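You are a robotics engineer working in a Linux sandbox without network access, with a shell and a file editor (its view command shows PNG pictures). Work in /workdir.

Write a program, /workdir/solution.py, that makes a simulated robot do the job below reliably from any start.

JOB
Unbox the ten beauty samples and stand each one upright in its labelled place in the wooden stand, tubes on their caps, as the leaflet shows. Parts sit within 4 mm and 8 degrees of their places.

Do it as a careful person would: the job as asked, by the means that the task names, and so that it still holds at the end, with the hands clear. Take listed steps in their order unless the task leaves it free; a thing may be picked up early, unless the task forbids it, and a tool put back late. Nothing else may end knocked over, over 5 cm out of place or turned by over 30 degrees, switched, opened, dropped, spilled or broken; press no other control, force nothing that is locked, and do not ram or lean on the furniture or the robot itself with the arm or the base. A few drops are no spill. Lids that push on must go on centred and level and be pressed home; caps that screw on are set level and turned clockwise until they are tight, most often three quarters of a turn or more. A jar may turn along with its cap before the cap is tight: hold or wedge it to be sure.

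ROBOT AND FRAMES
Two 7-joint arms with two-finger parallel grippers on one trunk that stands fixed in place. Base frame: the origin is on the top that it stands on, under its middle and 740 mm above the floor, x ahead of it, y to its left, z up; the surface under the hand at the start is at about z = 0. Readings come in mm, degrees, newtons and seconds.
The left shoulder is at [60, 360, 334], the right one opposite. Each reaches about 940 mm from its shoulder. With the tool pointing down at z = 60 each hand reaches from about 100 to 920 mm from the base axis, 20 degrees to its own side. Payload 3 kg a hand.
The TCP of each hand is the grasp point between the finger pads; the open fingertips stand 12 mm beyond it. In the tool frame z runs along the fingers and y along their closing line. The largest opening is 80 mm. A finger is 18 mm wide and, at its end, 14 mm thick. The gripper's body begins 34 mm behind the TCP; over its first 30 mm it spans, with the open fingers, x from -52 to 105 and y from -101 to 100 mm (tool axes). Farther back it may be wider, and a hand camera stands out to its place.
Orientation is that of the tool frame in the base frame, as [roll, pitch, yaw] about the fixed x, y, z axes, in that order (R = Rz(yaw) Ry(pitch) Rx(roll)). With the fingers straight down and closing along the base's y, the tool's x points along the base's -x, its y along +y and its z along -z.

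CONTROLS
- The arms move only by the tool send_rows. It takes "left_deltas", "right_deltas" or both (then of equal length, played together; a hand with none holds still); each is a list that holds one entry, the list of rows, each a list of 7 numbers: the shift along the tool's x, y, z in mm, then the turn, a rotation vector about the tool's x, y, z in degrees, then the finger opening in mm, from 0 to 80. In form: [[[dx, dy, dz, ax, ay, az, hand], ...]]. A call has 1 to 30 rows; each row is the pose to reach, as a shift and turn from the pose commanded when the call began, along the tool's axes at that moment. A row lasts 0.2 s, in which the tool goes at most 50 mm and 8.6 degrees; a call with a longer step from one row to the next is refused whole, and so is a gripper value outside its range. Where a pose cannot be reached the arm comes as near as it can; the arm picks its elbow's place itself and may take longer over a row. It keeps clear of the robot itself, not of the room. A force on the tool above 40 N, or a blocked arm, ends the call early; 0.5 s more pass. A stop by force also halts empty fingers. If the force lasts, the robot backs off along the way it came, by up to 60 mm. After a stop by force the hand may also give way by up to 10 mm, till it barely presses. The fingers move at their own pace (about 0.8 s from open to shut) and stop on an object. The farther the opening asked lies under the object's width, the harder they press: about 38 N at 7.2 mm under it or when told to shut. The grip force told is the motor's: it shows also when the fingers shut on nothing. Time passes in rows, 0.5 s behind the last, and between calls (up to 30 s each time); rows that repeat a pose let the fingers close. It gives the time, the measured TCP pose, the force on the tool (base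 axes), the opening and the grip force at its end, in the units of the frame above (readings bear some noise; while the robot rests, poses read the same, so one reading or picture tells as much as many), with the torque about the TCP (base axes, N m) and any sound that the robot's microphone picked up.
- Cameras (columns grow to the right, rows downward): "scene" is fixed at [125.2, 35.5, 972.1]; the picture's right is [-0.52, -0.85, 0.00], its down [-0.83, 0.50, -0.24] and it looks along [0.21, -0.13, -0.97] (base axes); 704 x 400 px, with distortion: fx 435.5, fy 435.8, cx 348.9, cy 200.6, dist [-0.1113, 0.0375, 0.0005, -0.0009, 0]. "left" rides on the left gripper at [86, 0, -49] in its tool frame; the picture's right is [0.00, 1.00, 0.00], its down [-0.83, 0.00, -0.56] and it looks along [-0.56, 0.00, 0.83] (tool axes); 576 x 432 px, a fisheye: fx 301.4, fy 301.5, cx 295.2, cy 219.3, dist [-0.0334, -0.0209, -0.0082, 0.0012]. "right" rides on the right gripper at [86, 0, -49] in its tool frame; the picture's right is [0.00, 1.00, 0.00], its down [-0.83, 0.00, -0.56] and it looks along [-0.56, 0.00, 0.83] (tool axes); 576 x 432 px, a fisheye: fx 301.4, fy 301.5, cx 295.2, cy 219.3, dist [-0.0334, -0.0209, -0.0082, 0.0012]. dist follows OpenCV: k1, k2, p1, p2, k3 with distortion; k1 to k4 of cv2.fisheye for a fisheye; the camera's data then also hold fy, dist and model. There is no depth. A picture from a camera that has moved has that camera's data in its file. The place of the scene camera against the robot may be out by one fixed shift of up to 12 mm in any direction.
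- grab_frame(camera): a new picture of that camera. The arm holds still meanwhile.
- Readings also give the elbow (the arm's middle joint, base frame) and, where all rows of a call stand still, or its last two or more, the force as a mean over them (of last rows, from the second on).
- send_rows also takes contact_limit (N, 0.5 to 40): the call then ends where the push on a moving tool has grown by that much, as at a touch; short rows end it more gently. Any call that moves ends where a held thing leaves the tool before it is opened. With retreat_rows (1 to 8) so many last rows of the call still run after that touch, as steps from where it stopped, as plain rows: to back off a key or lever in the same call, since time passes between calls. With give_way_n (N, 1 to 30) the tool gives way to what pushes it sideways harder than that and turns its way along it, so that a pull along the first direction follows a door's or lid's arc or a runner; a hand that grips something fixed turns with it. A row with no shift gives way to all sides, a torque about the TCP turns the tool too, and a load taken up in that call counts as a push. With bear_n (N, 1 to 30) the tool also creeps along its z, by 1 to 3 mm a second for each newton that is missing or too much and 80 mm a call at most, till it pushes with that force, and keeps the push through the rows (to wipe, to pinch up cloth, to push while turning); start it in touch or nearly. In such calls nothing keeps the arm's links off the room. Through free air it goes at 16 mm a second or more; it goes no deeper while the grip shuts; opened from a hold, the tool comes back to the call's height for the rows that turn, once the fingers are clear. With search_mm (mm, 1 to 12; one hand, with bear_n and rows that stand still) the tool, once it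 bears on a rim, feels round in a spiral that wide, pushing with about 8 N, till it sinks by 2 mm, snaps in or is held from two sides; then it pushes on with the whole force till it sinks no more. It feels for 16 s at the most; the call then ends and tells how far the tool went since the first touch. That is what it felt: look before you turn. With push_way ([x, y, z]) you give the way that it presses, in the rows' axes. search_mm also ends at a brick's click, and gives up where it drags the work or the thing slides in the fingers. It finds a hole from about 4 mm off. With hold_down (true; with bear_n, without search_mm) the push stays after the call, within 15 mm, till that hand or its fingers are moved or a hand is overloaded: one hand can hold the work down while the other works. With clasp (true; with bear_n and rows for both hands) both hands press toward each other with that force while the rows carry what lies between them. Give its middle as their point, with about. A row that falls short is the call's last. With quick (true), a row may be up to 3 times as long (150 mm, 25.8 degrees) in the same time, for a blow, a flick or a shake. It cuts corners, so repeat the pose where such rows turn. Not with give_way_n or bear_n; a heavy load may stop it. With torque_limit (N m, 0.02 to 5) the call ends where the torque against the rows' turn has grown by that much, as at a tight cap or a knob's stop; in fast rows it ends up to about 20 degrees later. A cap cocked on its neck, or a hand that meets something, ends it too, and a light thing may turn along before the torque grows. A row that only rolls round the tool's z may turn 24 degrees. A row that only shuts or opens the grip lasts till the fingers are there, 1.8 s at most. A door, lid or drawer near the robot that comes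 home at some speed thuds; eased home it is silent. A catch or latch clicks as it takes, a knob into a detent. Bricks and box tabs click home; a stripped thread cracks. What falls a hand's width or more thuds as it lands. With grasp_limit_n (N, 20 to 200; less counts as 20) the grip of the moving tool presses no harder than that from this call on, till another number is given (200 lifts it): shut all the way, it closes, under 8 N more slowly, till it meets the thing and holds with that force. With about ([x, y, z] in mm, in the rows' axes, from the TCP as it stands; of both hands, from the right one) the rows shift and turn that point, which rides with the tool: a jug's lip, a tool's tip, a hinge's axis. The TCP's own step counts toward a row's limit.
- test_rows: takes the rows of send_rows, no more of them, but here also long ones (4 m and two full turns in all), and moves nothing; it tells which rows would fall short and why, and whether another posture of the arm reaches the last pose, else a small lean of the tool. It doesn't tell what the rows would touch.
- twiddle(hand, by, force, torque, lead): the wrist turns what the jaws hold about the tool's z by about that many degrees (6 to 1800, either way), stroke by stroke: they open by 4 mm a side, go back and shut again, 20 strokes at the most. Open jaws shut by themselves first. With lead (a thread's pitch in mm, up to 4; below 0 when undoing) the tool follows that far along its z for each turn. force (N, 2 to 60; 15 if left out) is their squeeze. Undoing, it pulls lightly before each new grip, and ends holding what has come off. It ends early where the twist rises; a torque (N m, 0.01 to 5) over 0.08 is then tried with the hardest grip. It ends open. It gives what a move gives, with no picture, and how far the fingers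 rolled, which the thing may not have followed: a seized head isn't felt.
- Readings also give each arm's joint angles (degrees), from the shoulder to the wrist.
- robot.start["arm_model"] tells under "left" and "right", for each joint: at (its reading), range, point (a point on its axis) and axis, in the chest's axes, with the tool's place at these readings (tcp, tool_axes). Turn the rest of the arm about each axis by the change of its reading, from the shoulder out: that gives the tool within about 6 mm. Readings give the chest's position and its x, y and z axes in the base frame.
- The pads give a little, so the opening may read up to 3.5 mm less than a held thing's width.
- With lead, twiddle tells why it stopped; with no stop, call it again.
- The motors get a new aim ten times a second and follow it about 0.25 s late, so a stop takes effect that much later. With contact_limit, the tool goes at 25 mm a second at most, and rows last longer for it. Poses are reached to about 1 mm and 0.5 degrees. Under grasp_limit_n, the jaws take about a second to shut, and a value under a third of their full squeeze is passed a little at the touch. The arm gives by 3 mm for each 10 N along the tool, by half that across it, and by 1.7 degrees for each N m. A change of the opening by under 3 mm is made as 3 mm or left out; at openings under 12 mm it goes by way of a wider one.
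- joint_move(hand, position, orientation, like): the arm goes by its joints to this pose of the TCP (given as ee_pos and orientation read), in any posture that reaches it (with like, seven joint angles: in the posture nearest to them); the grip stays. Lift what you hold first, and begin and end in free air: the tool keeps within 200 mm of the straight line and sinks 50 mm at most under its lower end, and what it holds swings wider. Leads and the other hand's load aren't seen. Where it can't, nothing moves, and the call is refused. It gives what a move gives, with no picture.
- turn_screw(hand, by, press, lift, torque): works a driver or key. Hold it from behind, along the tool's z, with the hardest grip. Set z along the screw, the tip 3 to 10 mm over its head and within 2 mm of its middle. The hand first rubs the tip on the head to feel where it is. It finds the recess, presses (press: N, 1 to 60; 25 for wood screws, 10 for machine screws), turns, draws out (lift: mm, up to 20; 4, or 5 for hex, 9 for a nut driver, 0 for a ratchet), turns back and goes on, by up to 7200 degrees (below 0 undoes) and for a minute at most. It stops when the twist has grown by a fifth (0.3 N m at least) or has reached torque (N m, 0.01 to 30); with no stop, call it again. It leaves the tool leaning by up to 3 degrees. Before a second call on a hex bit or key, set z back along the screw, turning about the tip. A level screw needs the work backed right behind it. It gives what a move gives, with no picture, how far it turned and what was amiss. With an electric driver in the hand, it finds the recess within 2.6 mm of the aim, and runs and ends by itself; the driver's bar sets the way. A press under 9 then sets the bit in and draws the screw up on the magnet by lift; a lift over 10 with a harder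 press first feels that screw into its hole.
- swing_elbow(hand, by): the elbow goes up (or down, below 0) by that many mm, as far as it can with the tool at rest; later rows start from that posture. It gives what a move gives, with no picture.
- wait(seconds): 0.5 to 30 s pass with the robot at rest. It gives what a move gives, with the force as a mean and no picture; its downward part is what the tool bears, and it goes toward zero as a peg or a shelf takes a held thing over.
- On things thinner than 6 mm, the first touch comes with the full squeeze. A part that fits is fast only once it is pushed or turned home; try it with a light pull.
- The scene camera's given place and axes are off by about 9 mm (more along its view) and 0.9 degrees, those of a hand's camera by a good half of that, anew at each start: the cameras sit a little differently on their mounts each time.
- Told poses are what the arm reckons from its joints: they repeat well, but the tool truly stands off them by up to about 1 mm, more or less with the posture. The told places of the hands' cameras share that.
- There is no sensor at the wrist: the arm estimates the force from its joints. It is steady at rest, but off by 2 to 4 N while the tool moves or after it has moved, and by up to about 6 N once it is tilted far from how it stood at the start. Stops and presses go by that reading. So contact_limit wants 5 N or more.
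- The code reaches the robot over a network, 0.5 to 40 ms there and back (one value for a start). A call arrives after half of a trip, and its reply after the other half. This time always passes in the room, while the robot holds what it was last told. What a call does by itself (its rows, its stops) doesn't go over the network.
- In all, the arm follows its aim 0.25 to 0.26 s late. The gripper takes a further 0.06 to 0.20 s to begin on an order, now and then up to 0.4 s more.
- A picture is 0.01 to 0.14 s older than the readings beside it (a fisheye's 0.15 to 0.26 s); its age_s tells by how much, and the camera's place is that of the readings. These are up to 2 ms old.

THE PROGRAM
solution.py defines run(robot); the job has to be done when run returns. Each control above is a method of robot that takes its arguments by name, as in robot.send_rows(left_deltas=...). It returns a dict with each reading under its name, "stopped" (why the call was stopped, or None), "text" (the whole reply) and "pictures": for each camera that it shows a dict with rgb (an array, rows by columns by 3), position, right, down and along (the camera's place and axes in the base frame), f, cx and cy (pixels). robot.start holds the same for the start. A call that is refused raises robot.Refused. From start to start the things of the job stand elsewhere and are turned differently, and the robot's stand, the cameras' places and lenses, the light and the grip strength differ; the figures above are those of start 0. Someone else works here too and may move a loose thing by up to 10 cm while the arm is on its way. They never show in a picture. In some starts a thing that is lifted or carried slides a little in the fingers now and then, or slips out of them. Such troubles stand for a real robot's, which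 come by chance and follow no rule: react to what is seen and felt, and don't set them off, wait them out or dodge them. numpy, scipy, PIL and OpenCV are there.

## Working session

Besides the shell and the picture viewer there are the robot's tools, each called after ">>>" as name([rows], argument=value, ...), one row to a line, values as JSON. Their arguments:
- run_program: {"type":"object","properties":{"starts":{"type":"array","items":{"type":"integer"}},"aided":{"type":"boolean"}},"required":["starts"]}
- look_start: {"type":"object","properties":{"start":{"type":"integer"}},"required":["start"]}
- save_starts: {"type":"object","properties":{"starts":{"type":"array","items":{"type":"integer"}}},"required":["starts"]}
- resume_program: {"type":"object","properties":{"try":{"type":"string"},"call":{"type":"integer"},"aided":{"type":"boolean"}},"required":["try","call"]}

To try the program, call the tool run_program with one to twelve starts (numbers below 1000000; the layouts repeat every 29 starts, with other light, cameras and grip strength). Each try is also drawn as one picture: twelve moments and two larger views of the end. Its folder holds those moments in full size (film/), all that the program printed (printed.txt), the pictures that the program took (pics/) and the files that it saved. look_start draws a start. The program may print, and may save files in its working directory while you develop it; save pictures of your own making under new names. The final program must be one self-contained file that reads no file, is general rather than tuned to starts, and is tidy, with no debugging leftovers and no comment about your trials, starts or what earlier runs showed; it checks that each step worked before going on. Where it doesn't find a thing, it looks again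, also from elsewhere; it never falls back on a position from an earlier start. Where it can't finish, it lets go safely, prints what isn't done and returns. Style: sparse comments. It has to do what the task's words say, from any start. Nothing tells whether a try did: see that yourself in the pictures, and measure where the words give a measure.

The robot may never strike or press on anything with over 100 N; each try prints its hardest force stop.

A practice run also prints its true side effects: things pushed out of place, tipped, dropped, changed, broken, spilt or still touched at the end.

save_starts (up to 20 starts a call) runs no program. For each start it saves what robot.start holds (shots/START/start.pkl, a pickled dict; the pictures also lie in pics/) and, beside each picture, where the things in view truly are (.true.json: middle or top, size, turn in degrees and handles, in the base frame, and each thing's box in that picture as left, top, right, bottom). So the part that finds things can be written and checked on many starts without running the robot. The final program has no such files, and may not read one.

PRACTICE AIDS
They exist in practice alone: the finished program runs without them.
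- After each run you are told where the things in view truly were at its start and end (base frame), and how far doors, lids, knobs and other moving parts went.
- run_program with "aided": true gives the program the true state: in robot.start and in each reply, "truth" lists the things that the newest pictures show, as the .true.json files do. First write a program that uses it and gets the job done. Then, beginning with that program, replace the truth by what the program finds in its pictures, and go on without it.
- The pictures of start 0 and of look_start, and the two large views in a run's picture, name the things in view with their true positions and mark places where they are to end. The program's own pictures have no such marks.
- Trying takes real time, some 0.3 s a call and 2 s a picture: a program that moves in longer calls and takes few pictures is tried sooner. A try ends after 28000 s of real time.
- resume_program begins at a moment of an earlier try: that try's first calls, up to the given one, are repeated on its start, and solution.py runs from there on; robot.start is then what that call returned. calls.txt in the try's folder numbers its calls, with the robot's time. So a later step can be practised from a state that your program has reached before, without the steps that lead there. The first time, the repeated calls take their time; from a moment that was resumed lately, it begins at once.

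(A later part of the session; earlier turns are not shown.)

View /workdir/v/b.png

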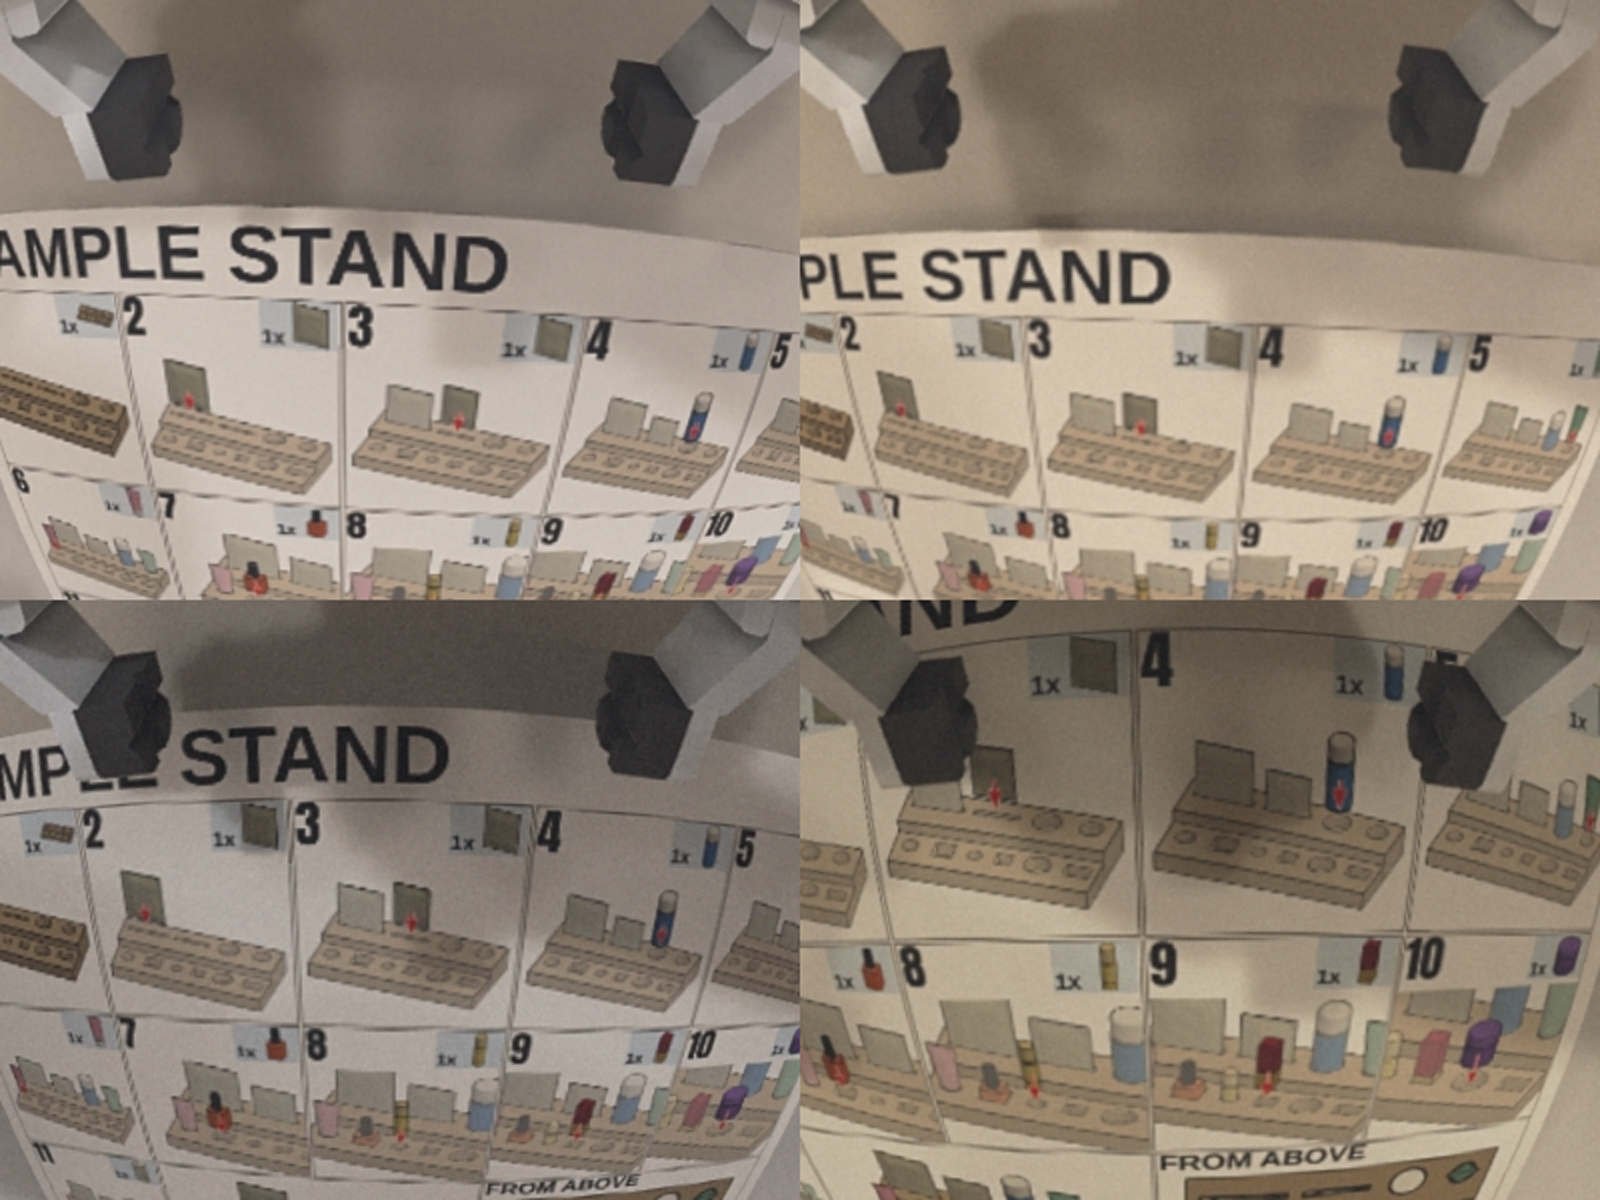

